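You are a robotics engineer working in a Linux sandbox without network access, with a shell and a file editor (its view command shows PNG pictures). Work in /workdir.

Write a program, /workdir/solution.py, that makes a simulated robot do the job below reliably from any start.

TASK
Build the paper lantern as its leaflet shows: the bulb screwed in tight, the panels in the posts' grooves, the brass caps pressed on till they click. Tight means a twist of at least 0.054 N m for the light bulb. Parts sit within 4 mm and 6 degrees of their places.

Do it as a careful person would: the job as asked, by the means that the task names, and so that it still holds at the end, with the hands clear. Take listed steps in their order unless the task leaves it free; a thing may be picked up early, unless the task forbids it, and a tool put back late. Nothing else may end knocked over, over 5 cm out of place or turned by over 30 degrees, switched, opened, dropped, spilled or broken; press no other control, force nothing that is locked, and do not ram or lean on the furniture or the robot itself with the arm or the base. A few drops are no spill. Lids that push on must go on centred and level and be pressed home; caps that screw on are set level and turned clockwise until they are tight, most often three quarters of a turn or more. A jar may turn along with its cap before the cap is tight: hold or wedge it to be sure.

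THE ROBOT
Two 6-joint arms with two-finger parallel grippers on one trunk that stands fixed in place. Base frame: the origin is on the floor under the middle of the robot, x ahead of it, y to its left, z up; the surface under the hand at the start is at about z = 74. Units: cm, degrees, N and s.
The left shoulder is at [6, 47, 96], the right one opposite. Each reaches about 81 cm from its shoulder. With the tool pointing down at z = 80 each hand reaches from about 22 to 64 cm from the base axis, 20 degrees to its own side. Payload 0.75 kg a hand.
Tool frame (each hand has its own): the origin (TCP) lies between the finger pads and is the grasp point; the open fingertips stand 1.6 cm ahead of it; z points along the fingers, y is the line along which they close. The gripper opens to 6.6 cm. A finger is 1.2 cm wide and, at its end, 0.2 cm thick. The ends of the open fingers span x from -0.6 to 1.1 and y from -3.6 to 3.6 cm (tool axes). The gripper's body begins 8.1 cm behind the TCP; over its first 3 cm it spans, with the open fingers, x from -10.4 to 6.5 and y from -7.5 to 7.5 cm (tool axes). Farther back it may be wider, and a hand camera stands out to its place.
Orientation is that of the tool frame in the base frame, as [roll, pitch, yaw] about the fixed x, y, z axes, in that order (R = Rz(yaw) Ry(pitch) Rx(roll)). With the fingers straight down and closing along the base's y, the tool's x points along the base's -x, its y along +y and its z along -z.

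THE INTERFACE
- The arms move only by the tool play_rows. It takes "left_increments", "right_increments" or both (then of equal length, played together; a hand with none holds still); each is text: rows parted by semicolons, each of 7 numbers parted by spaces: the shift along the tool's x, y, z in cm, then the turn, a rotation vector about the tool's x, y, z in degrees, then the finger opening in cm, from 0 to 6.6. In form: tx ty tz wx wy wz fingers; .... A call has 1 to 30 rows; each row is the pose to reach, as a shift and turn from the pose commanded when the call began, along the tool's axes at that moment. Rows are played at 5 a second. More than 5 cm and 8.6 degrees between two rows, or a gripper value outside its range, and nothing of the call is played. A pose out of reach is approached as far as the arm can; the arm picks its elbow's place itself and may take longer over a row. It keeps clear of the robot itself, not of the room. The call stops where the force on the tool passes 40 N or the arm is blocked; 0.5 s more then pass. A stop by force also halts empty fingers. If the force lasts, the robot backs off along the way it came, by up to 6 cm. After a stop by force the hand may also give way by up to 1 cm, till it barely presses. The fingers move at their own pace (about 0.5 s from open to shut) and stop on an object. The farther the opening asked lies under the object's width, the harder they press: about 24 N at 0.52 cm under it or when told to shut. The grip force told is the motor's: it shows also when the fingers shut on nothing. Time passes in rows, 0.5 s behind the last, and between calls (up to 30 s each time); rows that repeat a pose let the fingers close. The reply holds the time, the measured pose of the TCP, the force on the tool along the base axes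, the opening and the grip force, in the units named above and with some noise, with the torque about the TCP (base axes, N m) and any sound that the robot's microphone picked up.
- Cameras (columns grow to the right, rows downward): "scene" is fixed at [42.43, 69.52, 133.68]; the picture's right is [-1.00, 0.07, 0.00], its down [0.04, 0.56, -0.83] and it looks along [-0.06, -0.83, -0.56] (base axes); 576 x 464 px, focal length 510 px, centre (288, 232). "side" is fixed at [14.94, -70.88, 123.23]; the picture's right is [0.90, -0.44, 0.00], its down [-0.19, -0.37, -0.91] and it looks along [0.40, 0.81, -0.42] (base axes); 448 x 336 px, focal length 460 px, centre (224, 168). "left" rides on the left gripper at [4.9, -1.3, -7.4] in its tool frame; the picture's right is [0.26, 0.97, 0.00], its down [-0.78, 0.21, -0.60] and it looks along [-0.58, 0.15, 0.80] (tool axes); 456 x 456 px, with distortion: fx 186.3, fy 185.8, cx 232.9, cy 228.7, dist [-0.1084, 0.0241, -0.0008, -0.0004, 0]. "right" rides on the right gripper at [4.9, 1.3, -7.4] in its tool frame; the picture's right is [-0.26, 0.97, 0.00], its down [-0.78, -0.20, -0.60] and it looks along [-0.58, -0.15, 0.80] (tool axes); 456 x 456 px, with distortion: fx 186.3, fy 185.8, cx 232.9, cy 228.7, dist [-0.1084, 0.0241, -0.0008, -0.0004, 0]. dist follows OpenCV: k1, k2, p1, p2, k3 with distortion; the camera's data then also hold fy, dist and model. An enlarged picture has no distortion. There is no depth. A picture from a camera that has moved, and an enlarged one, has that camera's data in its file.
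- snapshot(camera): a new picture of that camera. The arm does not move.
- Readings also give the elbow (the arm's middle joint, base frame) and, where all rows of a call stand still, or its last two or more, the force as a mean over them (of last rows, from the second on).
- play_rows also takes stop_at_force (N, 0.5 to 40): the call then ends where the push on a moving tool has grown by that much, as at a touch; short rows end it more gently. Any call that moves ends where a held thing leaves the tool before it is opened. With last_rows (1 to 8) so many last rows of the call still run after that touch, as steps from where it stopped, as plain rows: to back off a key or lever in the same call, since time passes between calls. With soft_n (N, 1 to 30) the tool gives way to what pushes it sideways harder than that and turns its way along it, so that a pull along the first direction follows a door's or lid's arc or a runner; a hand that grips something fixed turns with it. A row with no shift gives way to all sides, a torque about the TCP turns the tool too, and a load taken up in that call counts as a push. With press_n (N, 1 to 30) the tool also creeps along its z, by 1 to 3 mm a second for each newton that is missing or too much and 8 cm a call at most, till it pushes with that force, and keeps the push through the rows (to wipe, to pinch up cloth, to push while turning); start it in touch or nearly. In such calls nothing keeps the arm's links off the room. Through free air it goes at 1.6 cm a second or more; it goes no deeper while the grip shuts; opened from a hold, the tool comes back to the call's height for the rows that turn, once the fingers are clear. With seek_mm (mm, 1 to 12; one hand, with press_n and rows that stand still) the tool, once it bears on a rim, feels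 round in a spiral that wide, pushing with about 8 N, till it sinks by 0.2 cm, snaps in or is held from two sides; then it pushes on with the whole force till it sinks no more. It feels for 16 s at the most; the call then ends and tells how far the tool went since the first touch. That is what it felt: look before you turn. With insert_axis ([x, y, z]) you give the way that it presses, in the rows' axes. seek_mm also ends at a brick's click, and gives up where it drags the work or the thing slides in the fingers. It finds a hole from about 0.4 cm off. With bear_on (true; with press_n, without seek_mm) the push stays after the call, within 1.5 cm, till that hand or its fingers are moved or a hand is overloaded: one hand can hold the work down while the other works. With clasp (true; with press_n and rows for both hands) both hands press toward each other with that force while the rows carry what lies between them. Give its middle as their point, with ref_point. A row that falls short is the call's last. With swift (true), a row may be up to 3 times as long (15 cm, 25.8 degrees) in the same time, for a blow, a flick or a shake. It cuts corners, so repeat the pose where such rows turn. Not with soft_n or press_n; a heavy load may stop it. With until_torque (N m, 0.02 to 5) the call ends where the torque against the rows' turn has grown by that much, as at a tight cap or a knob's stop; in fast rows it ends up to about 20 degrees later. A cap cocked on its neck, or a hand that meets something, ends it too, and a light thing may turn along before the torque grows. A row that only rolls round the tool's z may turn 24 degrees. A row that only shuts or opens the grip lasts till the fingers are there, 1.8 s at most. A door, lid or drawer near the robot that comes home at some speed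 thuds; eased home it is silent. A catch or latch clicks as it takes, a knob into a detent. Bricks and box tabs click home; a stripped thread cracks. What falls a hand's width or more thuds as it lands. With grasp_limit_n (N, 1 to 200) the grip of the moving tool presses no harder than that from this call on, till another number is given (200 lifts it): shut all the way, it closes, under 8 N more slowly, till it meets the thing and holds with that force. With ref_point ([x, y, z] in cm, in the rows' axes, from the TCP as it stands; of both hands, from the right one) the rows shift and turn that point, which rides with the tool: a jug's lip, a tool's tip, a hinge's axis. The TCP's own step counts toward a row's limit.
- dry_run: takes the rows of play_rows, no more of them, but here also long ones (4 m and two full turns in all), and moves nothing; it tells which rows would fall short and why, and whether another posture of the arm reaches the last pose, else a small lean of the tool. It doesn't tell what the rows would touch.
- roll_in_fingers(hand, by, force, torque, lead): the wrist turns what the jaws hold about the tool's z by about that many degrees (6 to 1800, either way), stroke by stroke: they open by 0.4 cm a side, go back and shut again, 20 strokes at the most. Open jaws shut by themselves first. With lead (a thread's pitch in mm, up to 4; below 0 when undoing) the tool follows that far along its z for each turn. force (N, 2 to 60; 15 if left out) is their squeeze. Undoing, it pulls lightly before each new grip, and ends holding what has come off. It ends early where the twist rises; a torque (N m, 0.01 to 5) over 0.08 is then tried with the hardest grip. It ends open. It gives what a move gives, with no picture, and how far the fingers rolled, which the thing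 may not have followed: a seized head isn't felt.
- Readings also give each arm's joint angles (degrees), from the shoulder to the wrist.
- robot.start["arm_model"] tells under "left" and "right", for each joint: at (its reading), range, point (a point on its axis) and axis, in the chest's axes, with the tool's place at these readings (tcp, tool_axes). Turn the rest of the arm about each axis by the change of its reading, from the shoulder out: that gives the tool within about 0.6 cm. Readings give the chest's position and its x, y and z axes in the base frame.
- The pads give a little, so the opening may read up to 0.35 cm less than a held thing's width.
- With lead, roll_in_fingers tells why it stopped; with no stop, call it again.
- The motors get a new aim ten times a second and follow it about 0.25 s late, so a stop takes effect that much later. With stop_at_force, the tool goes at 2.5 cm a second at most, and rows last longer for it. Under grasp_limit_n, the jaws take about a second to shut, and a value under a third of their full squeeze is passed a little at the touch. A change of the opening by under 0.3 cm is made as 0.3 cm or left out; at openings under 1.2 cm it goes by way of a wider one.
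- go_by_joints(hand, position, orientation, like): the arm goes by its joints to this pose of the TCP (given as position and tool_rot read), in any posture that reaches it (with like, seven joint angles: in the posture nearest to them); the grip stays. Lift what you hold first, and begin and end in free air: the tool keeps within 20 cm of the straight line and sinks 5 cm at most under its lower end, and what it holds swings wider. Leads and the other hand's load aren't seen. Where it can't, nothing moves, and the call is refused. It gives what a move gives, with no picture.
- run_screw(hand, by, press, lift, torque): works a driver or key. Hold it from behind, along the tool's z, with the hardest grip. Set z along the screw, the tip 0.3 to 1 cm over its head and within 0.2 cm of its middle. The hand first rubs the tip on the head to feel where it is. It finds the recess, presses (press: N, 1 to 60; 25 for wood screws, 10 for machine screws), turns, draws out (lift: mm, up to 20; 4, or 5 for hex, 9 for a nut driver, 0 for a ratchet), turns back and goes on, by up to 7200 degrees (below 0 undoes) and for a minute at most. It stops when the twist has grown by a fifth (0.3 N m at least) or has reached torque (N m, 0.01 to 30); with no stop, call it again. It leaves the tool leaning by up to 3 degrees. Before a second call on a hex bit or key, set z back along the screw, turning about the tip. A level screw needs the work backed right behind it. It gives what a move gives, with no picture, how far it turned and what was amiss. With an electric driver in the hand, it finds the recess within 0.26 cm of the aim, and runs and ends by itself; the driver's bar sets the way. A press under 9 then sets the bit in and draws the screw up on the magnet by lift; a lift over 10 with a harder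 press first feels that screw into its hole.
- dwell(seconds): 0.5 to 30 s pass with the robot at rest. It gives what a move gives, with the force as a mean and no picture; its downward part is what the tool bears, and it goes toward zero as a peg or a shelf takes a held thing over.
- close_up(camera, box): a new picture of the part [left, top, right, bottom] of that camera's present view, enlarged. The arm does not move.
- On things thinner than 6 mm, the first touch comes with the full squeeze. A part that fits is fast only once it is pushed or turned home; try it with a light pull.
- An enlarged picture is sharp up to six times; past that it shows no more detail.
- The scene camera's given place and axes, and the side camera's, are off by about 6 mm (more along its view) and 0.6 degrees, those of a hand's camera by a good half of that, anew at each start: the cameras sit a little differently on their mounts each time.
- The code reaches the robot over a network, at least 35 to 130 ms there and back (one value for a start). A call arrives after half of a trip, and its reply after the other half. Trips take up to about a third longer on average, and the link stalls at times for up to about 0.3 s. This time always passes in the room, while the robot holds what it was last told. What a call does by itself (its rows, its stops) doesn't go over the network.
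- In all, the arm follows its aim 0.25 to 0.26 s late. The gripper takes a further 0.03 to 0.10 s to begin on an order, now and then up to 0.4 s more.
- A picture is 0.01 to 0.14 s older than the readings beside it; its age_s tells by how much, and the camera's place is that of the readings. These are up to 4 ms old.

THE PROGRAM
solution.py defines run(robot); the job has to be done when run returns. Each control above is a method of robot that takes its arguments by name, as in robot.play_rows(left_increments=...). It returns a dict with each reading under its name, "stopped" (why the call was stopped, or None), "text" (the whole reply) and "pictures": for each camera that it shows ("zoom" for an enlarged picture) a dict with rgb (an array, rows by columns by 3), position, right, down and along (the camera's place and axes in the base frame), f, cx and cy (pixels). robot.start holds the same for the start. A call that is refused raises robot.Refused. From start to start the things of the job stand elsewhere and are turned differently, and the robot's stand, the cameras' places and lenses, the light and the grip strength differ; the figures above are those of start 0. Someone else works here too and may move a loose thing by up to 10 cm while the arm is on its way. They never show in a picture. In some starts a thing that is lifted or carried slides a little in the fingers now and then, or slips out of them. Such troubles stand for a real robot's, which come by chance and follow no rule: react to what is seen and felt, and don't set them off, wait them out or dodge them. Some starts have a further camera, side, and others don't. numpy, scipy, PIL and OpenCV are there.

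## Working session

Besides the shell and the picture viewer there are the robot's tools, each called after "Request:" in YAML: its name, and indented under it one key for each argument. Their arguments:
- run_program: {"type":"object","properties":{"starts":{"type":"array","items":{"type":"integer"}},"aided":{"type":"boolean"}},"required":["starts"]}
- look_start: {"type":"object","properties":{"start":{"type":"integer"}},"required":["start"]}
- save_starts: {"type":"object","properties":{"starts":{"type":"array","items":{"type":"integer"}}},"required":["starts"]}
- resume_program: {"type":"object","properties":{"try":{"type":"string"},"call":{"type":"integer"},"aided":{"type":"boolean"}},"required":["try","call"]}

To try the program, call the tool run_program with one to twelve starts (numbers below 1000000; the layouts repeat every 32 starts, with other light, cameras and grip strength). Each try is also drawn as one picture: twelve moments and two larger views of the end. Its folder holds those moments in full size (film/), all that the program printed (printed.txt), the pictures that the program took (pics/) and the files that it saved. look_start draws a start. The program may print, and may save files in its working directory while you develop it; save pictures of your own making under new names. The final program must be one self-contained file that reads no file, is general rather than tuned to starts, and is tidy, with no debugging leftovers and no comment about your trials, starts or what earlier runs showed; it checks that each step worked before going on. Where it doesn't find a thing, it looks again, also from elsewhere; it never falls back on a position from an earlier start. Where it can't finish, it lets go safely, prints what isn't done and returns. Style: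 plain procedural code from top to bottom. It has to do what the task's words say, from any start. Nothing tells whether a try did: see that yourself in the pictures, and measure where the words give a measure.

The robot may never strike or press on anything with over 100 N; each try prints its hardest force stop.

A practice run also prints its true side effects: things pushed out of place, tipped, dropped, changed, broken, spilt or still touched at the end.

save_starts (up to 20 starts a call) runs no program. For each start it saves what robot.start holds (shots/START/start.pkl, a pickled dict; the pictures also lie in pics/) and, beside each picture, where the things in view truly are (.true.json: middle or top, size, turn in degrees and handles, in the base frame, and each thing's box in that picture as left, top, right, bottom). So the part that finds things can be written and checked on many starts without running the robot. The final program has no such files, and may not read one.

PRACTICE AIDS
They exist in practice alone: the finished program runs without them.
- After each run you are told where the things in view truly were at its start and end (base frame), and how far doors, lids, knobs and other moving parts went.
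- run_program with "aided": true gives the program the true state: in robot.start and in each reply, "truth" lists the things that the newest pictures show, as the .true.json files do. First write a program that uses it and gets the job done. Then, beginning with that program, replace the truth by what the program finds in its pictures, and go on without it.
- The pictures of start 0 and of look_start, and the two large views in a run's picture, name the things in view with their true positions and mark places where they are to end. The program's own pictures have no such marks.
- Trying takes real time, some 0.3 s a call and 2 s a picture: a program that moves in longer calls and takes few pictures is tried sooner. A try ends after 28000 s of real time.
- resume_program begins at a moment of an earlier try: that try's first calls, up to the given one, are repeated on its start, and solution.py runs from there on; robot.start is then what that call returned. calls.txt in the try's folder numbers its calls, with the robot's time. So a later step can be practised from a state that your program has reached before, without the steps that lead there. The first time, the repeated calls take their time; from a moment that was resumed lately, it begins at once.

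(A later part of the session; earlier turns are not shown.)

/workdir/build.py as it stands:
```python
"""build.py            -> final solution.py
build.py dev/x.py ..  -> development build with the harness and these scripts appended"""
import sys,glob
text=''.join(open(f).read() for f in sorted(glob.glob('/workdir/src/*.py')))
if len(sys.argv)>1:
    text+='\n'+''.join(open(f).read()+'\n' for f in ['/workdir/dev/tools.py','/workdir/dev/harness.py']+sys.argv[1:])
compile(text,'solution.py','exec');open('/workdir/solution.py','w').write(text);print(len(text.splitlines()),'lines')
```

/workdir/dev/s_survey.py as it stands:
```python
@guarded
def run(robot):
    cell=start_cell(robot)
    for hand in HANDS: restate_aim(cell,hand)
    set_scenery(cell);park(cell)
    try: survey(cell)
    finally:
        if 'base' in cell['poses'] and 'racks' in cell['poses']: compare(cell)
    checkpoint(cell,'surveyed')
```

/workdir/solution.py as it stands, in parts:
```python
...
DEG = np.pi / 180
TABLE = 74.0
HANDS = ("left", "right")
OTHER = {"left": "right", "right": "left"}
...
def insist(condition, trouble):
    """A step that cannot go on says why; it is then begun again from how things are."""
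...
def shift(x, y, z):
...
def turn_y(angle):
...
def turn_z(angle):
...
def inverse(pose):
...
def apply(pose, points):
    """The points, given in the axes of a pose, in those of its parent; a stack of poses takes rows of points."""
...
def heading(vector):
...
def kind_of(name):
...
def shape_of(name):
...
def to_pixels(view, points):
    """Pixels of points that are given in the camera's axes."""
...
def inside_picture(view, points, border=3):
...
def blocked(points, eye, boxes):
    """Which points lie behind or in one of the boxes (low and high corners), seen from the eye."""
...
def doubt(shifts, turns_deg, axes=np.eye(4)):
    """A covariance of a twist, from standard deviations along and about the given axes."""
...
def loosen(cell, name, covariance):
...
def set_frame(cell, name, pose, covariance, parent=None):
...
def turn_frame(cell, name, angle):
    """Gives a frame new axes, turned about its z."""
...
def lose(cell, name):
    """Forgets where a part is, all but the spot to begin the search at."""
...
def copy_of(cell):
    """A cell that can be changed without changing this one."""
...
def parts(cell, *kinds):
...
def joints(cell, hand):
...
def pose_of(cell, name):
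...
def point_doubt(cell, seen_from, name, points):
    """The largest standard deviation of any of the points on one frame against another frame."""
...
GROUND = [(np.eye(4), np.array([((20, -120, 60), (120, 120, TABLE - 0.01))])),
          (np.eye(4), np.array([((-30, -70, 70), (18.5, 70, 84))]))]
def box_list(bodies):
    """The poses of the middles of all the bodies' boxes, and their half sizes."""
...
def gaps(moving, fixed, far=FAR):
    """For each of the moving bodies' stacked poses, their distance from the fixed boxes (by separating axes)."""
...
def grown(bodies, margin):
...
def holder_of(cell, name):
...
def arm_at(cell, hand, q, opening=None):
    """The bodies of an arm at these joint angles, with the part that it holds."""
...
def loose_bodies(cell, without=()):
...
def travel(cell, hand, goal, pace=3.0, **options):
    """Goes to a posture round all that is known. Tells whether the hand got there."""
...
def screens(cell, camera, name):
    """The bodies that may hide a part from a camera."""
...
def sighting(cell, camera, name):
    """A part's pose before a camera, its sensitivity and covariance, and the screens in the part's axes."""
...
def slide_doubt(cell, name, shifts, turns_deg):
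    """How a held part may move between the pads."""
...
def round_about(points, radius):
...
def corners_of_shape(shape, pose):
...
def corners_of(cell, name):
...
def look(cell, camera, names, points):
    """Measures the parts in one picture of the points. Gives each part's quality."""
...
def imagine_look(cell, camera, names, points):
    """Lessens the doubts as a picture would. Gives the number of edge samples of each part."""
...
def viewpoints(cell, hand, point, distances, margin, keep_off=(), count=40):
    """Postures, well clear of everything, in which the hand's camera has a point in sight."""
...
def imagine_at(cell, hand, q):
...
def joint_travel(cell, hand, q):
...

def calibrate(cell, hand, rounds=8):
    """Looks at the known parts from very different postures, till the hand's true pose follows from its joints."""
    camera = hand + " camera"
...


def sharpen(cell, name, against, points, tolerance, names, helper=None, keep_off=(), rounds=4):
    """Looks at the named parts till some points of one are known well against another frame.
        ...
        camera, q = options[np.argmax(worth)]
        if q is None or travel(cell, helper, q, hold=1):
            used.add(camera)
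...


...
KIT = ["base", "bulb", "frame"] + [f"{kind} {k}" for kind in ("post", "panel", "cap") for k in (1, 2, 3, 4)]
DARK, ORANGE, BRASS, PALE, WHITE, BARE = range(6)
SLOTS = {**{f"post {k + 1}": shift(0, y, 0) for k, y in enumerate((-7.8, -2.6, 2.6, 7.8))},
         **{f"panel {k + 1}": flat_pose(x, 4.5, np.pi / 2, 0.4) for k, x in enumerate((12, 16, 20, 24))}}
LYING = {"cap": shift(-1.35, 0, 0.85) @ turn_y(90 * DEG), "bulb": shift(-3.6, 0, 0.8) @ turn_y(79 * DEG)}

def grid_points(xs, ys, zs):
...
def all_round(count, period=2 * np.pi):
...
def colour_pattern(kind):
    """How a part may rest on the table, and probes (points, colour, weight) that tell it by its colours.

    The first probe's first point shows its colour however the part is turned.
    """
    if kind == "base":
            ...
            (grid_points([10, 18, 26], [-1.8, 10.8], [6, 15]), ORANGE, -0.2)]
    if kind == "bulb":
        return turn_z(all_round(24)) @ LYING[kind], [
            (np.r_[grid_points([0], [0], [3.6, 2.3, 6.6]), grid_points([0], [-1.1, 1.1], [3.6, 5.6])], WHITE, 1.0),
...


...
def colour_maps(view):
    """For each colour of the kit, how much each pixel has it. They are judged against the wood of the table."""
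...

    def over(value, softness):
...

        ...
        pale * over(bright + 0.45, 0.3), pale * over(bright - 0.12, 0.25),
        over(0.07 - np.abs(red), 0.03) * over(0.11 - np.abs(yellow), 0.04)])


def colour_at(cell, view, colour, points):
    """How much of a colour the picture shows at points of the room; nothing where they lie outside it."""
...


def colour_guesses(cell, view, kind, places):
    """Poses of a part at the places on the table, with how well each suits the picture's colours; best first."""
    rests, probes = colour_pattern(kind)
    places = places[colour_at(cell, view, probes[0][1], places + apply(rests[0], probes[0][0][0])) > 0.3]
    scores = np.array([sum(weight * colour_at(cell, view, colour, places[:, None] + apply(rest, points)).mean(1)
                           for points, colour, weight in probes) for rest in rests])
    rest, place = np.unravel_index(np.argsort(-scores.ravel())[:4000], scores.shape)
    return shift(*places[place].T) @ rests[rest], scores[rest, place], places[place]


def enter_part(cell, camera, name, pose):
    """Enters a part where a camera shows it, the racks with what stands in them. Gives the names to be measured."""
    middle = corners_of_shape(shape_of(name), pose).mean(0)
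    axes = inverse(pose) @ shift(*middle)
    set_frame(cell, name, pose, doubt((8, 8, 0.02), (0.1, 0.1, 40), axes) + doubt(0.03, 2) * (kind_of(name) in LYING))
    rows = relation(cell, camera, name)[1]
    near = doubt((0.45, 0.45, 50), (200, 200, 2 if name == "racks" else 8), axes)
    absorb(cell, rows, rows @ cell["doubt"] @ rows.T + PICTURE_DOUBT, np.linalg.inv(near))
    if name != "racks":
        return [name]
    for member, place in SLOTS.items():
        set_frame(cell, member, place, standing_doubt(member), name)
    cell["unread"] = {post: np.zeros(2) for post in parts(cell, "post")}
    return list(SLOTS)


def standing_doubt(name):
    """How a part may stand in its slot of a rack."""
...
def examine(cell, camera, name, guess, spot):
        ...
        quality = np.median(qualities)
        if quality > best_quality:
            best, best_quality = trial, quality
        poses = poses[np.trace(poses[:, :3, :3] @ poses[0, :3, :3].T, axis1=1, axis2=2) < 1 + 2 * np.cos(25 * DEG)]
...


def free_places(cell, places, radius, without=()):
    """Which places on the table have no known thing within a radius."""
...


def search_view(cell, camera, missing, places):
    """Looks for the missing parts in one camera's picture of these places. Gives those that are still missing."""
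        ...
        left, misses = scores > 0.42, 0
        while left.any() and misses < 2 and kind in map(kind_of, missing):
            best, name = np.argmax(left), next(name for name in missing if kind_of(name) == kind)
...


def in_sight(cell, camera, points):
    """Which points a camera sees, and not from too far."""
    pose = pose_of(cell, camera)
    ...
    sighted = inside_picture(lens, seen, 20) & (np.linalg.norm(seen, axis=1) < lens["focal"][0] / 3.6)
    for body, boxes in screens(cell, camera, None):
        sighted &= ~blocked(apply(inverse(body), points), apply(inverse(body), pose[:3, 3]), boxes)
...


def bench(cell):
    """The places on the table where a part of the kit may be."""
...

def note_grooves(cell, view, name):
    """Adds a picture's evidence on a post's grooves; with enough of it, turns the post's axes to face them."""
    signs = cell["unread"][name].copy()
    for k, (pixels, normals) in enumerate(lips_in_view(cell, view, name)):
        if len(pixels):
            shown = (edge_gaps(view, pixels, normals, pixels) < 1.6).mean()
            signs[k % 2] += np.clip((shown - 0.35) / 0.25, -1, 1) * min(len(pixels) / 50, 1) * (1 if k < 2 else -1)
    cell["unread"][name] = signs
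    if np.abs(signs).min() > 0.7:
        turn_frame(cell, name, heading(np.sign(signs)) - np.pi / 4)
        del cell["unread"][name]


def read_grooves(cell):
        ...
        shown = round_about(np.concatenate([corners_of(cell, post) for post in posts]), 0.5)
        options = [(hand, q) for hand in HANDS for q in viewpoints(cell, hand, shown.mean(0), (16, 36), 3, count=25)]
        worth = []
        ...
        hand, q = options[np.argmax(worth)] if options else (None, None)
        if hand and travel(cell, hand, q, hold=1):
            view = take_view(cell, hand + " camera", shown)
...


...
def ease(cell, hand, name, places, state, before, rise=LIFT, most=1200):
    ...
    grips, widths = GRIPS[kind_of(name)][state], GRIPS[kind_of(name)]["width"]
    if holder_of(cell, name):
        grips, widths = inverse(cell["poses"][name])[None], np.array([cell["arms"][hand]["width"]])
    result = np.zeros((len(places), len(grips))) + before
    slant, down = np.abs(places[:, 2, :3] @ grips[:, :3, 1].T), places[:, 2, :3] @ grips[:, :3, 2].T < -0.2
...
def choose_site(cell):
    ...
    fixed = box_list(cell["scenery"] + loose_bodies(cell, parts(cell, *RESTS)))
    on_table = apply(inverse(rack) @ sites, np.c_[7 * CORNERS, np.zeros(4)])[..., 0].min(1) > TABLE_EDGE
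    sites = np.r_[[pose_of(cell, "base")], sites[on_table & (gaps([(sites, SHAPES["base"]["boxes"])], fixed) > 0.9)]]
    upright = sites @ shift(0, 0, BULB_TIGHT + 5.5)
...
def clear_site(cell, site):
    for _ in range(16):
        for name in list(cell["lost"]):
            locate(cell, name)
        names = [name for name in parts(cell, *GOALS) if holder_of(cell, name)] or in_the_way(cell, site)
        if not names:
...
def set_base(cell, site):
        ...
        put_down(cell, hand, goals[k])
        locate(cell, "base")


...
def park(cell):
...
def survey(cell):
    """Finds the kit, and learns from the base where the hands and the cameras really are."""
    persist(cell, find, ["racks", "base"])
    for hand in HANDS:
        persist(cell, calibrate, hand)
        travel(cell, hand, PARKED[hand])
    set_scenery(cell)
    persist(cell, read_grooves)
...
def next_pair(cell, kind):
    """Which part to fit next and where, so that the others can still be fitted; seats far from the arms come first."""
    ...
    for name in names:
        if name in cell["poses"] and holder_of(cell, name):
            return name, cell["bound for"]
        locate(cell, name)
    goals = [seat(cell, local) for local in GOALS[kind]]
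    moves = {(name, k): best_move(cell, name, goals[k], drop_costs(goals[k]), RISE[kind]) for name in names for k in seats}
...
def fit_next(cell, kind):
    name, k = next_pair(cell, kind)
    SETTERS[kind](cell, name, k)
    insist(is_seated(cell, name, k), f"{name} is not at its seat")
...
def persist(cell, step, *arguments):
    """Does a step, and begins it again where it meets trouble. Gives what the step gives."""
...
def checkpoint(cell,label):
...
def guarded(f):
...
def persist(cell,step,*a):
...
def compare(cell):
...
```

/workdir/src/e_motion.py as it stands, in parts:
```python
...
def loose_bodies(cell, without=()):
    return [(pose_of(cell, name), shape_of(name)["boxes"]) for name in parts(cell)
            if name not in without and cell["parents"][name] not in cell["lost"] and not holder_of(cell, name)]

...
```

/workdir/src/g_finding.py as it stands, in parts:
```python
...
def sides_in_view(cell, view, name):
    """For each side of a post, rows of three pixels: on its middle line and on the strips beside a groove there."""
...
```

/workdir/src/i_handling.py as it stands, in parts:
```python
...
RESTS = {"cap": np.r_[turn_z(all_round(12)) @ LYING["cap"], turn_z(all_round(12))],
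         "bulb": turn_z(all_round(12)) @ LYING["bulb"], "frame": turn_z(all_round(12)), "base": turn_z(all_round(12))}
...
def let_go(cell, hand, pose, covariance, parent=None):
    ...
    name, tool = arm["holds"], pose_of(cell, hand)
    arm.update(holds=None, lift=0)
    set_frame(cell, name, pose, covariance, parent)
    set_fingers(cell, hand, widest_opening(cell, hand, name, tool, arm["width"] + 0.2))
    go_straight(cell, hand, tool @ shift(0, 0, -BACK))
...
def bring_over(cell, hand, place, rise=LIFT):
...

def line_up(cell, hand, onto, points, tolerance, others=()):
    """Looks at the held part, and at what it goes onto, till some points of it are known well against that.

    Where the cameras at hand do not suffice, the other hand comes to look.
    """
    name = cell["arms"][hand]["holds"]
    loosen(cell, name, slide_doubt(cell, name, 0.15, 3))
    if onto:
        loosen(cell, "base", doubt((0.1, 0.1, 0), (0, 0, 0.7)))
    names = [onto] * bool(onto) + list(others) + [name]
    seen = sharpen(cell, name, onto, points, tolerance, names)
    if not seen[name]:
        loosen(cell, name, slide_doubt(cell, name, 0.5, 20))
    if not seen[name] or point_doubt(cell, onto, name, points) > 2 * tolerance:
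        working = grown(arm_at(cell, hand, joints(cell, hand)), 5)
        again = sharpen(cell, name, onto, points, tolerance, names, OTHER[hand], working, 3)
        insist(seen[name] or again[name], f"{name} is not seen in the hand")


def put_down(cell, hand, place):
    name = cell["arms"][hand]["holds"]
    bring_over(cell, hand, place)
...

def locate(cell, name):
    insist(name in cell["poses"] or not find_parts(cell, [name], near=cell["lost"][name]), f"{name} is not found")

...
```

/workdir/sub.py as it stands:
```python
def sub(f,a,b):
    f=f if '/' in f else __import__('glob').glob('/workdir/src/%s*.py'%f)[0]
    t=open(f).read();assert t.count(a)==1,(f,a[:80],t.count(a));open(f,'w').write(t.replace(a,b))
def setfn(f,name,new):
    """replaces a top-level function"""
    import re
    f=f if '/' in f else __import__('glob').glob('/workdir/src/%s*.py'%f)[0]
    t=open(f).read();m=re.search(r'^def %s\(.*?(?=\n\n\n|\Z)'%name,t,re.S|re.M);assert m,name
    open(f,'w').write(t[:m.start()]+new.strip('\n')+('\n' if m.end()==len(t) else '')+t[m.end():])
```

```bash
cd /workdir && cat > /tmp/ed2.py <<'E'
import sys;sys.path.insert(0,'/workdir')
from sub import *
setfn('g_','note_grooves','''def note_grooves(cell, view, name):
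    """Adds a picture's evidence on a post's grooves; with enough of it, turns the post's axes to face them."""
    signs, red = cell["unread"][name].copy(), np.log(cv2.GaussianBlur(view["rgb"], (0, 0), 0.7)[..., 0] + 10.0)
    for k, pixels in enumerate(sides_in_view(cell, view, name)):
        if len(pixels):
            columns, rows = np.clip(pixels + 0.5, 0, view["size"] - 1).astype(int).T
            darker = np.median((red[rows[1:], columns[1:]] - red[rows[0], columns[0]]).min(0))
            signs[k % 2] += np.clip((darker - 0.22) / 0.18, -1, 1) * min(len(pixels) / 25, 1) * (1 if k < 2 else -1)
    cell["unread"][name] = signs
    if np.abs(signs).min() > 0.7:
        turn_frame(cell, name, heading(np.sign(signs)) - np.pi / 4)
        del cell["unread"][name]
''')
sub('g_','DARK, ORANGE, BRASS, PALE, WHITE, BARE = range(6)','''DARK, ORANGE, BRASS, PALE, WHITE = range(5)
LOOKALIKES = {"racks": ["racks"], "base": ["frame"], "frame": ["base"], "bulb": ["base", "panel"], "cap": ["cap"],
              "post": ["post", "panel"]}''')
sub('g_''',''',
        over(0.07 - np.abs(red), 0.03) * over(0.11 - np.abs(yellow), 0.04)])''','])')
sub('g_','''LYING = {"cap": shift(-1.35, 0, 0.85) @ turn_y(90 * DEG), "bulb": shift(-3.6, 0, 0.8) @ turn_y(79 * DEG)}''',
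'''LYING = {"cap": shift(-1.35, 0, 0.85) @ turn_y(90 * DEG), "bulb": shift(-3.6, 0, 0.8) @ turn_y(79 * DEG)}''')
sub('g_','''    if kind == "bulb":
        return turn_z''','''    if kind == "post":
        return np.r_[turn_z(all_round(60)) @ shift(-8, 0, 0.8) @ turn_y(90 * DEG), turn_z(all_round(6, np.pi / 2))], [
            (grid_points([0], [0], [8, 0.5, 3, 5.5, 10.5, 13, 15, 16.8]), ORANGE, 1.1),
            (np.r_[grid_points([0], [-2, 2], [1, 5, 10, 15]), grid_points([0], [0], [-1.5])], ORANGE, -0.6)]
    if kind == "bulb":
        return turn_z''')
setfn('g_','colour_at','''def covered(cell, view, bodies):
    """Which pixels of an enlarged picture show one of the bodies."""
    pixels = grid_points(np.arange(1, view["size"][0], 3), np.arange(1, view["size"][1], 3), [1])
    ends = np.c_[(pixels[:, :2] - view["centre"]) / view["focal"], pixels[:, 2]] * 300
    hit = np.zeros(len(ends), bool)
    for body, boxes in bodies:
        camera = inverse(body) @ pose_of(cell, view["camera"])
        hit |= blocked(apply(camera, ends), camera[:3, 3], boxes)
    coarse = hit.reshape(len(range(1, view["size"][0], 3)), -1).T.astype(np.uint8)
    return cv2.resize(coarse, view["size"].tolist(), interpolation=cv2.INTER_NEAREST) > 0


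def colour_at(cell, view, colour_map, points):
    """How much of a colour the picture shows at points of the room; nothing where they lie outside it."""
    seen = apply(inverse(pose_of(cell, view["camera"])), points)
    pixels = np.clip(to_pixels(view, seen) + 0.5, 0, view["size"] - 1).astype(int)
    return colour_map[pixels[..., 1], pixels[..., 0]] * inside_picture(view, seen, 0)
''')
setfn('g_','colour_guesses','''def colour_guesses(cell, view, kind, places):
    """Poses of a part at the places on the table, with how well each suits the picture's colours; best first.

    Known things of like colour are left out of the picture.
    """
    known = [(pose_of(cell, name), shape_of(name)["boxes"]) for name in parts(cell, *LOOKALIKES[kind])
             if name not in cell["lost"]]
    maps = colour_maps(view) * ~covered(cell, view, grown(known + cell["scenery"][:2] * (kind != "cap"), 0.45))
    rests, probes = colour_pattern(kind)
    middles = np.unique(apply(rests, probes[0][0][0]).round(), axis=0)
    places = places[colour_at(cell, view, maps[probes[0][1]], places[:, None] + middles).max(1) > 0.3]
    scores = np.array([sum(weight * colour_at(cell, view, maps[colour], places[:, None] + apply(rest, points)).mean(1)
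                           for points, colour, weight in probes) for rest in rests])
    rest, place = np.unravel_index(np.argsort(-scores.ravel())[:4000], scores.shape)
    return shift(*places[place].T) @ rests[rest], scores[rest, place], places[place]
''')
sub('g_','''    The first probe's first point shows its colour however the part is turned.
''','''    The very first point is one that must show its colour.
''')
sub('g_','''    if name != "racks":
        return [name]
    for member, place in SLOTS.items():
        set_frame(cell, member, place, standing_doubt(member), name)
    cell["unread"] = {post: np.zeros(2) for post in parts(cell, "post")}
    return list(SLOTS)
''','''    for member, place in SLOTS.items() if name == "racks" else ():
        set_frame(cell, member, place, standing_doubt(member), name)
    names = list(SLOTS) if name == "racks" else [name]
    cell["unread"].update({post: np.zeros(2) for post in names if kind_of(post) == "post"})
    return names
''')
sub('g_','''    middle = corners_of_shape(shape_of(name), pose).mean(0)
    axes = inverse(pose) @ shift(*middle)
''','''    if name == "base" and name in cell["poses"]:
        pose = max(pose @ turn_z(all_round(4)), key=lambda turned: turned[:3, 0] @ cell["poses"][name][:3, 0])
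    axes = inverse(pose) @ shift(*corners_of_shape(shape_of(name), pose).mean(0))
''')
sub('g_','''        if quality > best_quality:
''','''        middle = corners_of(trial, name).mean(0)[None] * (1, 1, 0) + TABLE * Z
        if quality > best_quality and free_places(trial, middle, 0.3, [name, *cell["lost"]], False)[0]:
''')
setfn('g_','free_places','''def free_places(cell, places, radius, without, scenery=True):
    """Which places on the table have no known thing within a radius."""
    poses, halves = box_list(GROUND[1:] + cell["scenery"] * scenery + loose_bodies(cell, without))
    local = ((places[:, None, None] + 1.2 * Z - poses[:, None, :3, 3]) @ poses[:, :3, :3])[:, :, 0]
    return np.linalg.norm(np.maximum(np.abs(local) - halves, 0), axis=2).min(1) > radius
''')
sub('g_','misses < 2 and','misses < 3 and')
setfn('g_','find_parts','''def fixed_cameras(cell):
    return [camera for camera in cell["lenses"] if camera.split()[0] not in HANDS]


def free_hands(cell):
    return [hand for hand in HANDS if not cell["arms"][hand]["holds"]]


def find_parts(cell, missing, near=None, rounds=10):
    """Searches the table, or its part near a point, for parts. Gives those that were not found."""
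    places = bench(cell)
    places = places if near is None else places[np.linalg.norm(places - near, axis=1) < 16]
    samples = places[::37][free_places(cell, places[::37], 1, missing)] + Z
    unseen = np.ones(len(samples))
    cameras = fixed_cameras(cell) + [hand + " camera" for hand in HANDS if near is not None]
    for turn in range((len(cameras) + rounds) * (len(samples) > 0)):
        if not missing:
            break
        if turn < len(cameras):
            camera = cameras[turn]
        else:
            target = samples[cell["random"].choice(len(samples), p=unseen / unseen.sum())]
            options = [(hand, q) for hand in free_hands(cell) for q in viewpoints(cell, hand, target, (28, 48), 4, count=20)]
            if not options:
                continue
            hand, q = max(options, key=lambda option: unseen @ in_sight(
                imagine_at(cell, *option), option[0] + " camera", samples))
            if not go_look(cell, hand, q):
                continue
            camera = hand + " camera"
        sighted = in_sight(cell, camera, samples)
        if sighted.any():
            unseen[sighted] *= 0.15 if turn >= len(cameras) else 0.5
            missing = search_view(cell, camera, missing, places[cKDTree(samples[sighted]).query(places)[0] < 6])
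    return missing


def is_at(cell, name, pose, parent):
    """Looks whether a lost part is at this pose on a parent, and enters it there if so."""
    trial = copy_of(cell)
    set_frame(trial, name, pose, doubt(0.15, 2), parent)
    if (sharpen(trial, name, parent, shape_of(name)["boxes"][0], 0.05, [name], rounds=2)[name] or 0) > 0.6:
        cell.update(trial)
    return name not in cell["lost"]


def locate_lost(cell):
    """Seeks each lost part where it was taken from, near where it was lost, and then anywhere."""
    for name, spot in list(cell["lost"].items()):
        if not (name in cell["taken from"] and is_at(cell, name, *cell["taken from"][name])):
            insist(kind_of(name) in LOOKALIKES and not (find_parts(cell, [name], spot, 5) and find_parts(cell, [name])),
                   f"{name} is not found")
    read_grooves(cell)


def check_places(cell, names):
    """Looks with the fixed cameras whether parts are still where they were, and seeks those that are not."""
    for name in names:
        points, quality = round_about(corners_of(cell, name), 1.5), None
        inner = (corners_of(cell, name) + corners_of(cell, name).mean(0)) / 2
        for camera in fixed_cameras(cell):
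            if not quality and in_sight(cell, camera, inner, name).mean() > 0.7:
                quality = look(cell, camera, [name], points)[name]
        if quality == 0:
            lose(cell, name)
    locate_lost(cell)
''')
sub('g_','''def in_sight(cell, camera, points):
    """Which points a camera sees, and not from too far."""''','''def in_sight(cell, camera, points, name=None):
    """Which points, of the room or within a part, a camera sees, and not from too far."""''')
sub('g_','in screens(cell, camera, None):','in screens(cell, camera, name):')
sub('g_','''[(hand, q) for hand in HANDS for q in viewpoints(cell, hand, shown.mean(0)''','''[(hand, q) for hand in free_hands(cell) for q in viewpoints(cell, hand, shown.mean(0)''')
sub('g_','if hand and travel(cell, hand, q, hold=1):','if hand and go_look(cell, hand, q):')
sub('f_','''def calibrate(cell, hand, rounds=8):''','''def go_look(cell, hand, q):
    return travel(cell, hand, q, hold=1, opening=6.6)


def calibrate(cell, hand, rounds=8):''')
sub('f_','if q is None or travel(cell, helper, q, hold=1):','if q is None or go_look(cell, helper, q):')
setfn('f_','calibrate','''def calibrate(cell, hand):
    """Looks at the base from very different postures, till the hand's true pose follows from its joints."""
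    camera, done = hand + " camera", 0
    for _ in range(14):
        qs = viewpoints(cell, hand, apply(pose_of(cell, "base"), (0, 0, 3)), (20, 42), 5.5 if done < 3 else 4, count=120)
        gains = []
        for q in qs:
            trial = imagine_at(cell, hand, q)
            spread = sighting(trial, camera, "base")[2]
            shown = imagine_look(trial, camera, ["base"], corners_of(cell, "base"))[0]
            gains.append(np.linalg.slogdet(spread)[1] - np.linalg.slogdet(sighting(trial, camera, "base")[2])[1]
                         - 20 * (shown < 400) - joint_travel(cell, hand, q) / (6 if done < 2 else 60))
        if len(qs) and go_look(cell, hand, qs[np.argmax(gains)]):
            check_places(cell, ["base"] * (done < 4))
            border = 1 + 2 * point_doubt(cell, camera, "base", [(0, 0, 0)])
            seen = look(cell, camera, ["base"], round_about(corners_of(cell, "base"), border))["base"]
            done += bool(seen)
            check_places(cell, ["base"] * (not seen))
        if done == 8:
            return
    insist(done > 4, f"the {hand} hand does not see the base")
''')
import re
t=open('/workdir/src/i_handling.py').read()
t=re.sub(r'def locate\(cell, name\):.*?\n\n\n','',t,flags=re.S);open('/workdir/src/i_handling.py','w').write(t)
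sub('i_','        locate(cell, name)\n','        locate_lost(cell)\n')
setfn('i_','line_up','''def line_up(cell, hand, onto, points, tolerance, others=()):
    """Looks at the held part, and at what it goes onto, till some points of it are known well against that.

    Where the cameras at hand do not suffice, the other hand comes to look.
    """
    name = cell["arms"][hand]["holds"]
    loosen(cell, name, slide_doubt(cell, name, 0.15, 3))
    if onto:
        loosen(cell, "base", doubt((0.1, 0.1, 0), (0, 0, 0.7)))
    names = [onto] * bool(onto) + list(others) + [name]
    seen = sharpen(cell, name, onto, points, tolerance, names)
    if not seen[name]:
        loosen(cell, name, slide_doubt(cell, name, 0.5, 20))
    if not seen[name] or seen.get(onto) == 0 or point_doubt(cell, onto, name, points) > 2 * tolerance:
        working = grown(arm_at(cell, hand, joints(cell, hand)), 5)
        again = sharpen(cell, name, onto, points, tolerance, names, OTHER[hand], working, 3)
        if onto == "base" and seen[onto] == again[onto] == 0:
            lose(cell, onto)
        insist(onto not in cell["lost"], "the base has moved")
        insist(seen[name] or again[name], f"{name} is not seen in the hand")
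''')
sub('i_','''    name = cell["arms"][hand]["holds"]
    bring_over(cell, hand, place)
    line_up(cell, hand, None, [(0, 0, 0)], 0.2)
''','''    name = cell["arms"][hand]["holds"]
    bring_over(cell, hand, place)
    line_up(cell, hand, None, [(0, 0, 0)], 0.2)
''')
sub('i_','''def put_down(cell, hand, place):''','''def on_table(cell):
    return [name for name in parts(cell, *RESTS) if cell["parents"][name] is None]


def put_down(cell, hand, place):''')
sub('i_','''    name = cell["arms"][hand]["holds"]
    bring_over(cell, hand, place)
''','''    name = cell["arms"][hand]["holds"]
    check_places(cell, [other for other in on_table(cell) if np.linalg.norm((pose_of(cell, other) - place)[:2, 3])
                        < 11 + sum(np.abs(shape_of(part)["boxes"][..., :2]).max() for part in (name, other))])
    others = box_list(loose_bodies(cell))
    insist(gaps([(place[None], shape_of(name)["boxes"])], others)[0] > 0, f"the place for {name} is taken")
    bring_over(cell, hand, place)
''')
sub('k_','''        for name in list(cell["lost"]):
            locate(cell, name)
''','''        locate_lost(cell)
''')
sub('k_','''        locate(cell, "base")
''','''        locate_lost(cell)
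''')
sub('k_','''    on_table = apply''','''    within_edge = apply''')
sub('k_','sites[on_table & ','sites[within_edge & ')
sub('l_','''        if name in cell["poses"] and holder_of(cell, name):
            return name, cell["bound for"]
        locate(cell, name)
''','''        if holder_of(cell, name):
            return name, cell["bound for"]
''')
sub('l_','''    name, k = next_pair(cell, kind)
''','''    locate_lost(cell)
    name, k = next_pair(cell, kind)
''')
sub('l_','''    persist(cell, find, ["racks", "base"])
''','''    persist(cell, find, ["racks", "base"])
    for camera in fixed_cameras(cell):
        for names in (["base"], list(SLOTS)):
            look(cell, camera, names, round_about(np.concatenate([corners_of(cell, name) for name in names]), 2.5))
''')
sub('l_','''    park(cell)
    persist(cell, find, KIT)
''','''    park(cell)
    persist(cell, check_places, ["base"])
    persist(cell, find, KIT)
''')
E
python3 /tmp/ed2.py && cat > dev/s_full.py <<'E'
_survey=survey
def survey(cell):
    try: _survey(cell)
    finally:
        if 'base' in cell['poses'] and 'racks' in cell['poses']: compare(cell)
    checkpoint(cell,'surveyed')
run=guarded(run)
E
python3 build.py dev/s_survey.py && python3 -m pyflakes solution.py 2>/dev/null | head; grep -n "locate(" src/*.py
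```

```text
2603 lines
```

```bash
cd /workdir && python3 - <<'E'
from sub import *
sub('e_','if name not in without and cell["parents"][name] not in cell["lost"] and not holder_of(cell, name)]','if name not in without and cell["parents"][name] not in without and not holder_of(cell, name)]')
sub('i_','''    arm.update(holds=None, lift=0)
''','''    arm.update(holds=None, lift=0)
    del cell["taken from"][name]
''')
E
python3 build.py dev/s_survey.py && OMP_NUM_THREADS=1 timeout 500 ./mockall 0 | cut -c1-1300
```

```text
2604 lines
                                                              ~~~^^^^^^^^^^^^^^^^
                        < 11 + sum(np.abs(shape_of(part)["boxes"][..., :2]).max() for part in (name, other))])
                        ^^^^^^^^^^^^^^^^^^^^^^^^^^^^^^^^^^^^^^^^^^^^^^^^^^^^^^^^^^^^^^^^^^^^^^^^^^^^^^^^^^^^^^
              ~~~~^^^^^^^^^^^^^^^^^^^^^^^^^^^^^^
            ^^^^^^^^^^^^^^^^^^^^^^
    LOG.clear();ST.clear();ST['truth']=truth(s);t=time.time();run(Fake(start(s)))
    check_places(cell, [other for other in on_table(cell) if np.linalg.norm((pose_of(cell, other) - place)[:2, 3])
    persist(cell, set_base, choose_site(cell))
    put_down(cell, hand, goals[k])
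    quality = look(cell, camera, [name], points)[name]
    reply = cell["robot"].close_up(camera=camera.split()[0], box=zoom_box(cell, camera, points).tolist())
    return step(cell, *arguments)
    stage(cell, *arguments)
    view = take_view(cell, camera, points)
    ~~~~~^^^^^^^^^^^^^^^^^^
    ~~~~~~~^^^^^^^^^^^^^^^^^^^^^^^^^^^^^^^^^^^
    ~~~~~~~~^^^^^^^^^^^^^^^^^^^^^^
    ~~~~~~~~~~~~^^^^^^^^^^^^^^^^^^^^^^^^^^^^^^^^^^^^^^^^^^^^^^^^^^^^^^^^^^^^^^^^^^^^^^^^^^^^^^^^^^^^^^^^^^^^^^^^^^
  File "/workdir/dev/mock.py", line 47, in <module>
  File "/workdir/src/f_looking.py", line 93, in take_view
  File "/workdir/src/f_looking.py", line 99, in look
  File "/workdir/src/g_finding.py", line 269, in check_places
  File "/workdir/src/i_handling.py", line 125, in put_down
  File "/workdir/src/k_site.py", line 119, in set_base
  File "/workdir/src/l_job.py", line 123, in run
  File "/workdir/src/l_job.py", line 87, in persist
  File "/workdir/src/l_job.py", line 99, in build
AttributeError: 'Fake' object has no attribute 'close_up'
Traceback (most recent call last):
```

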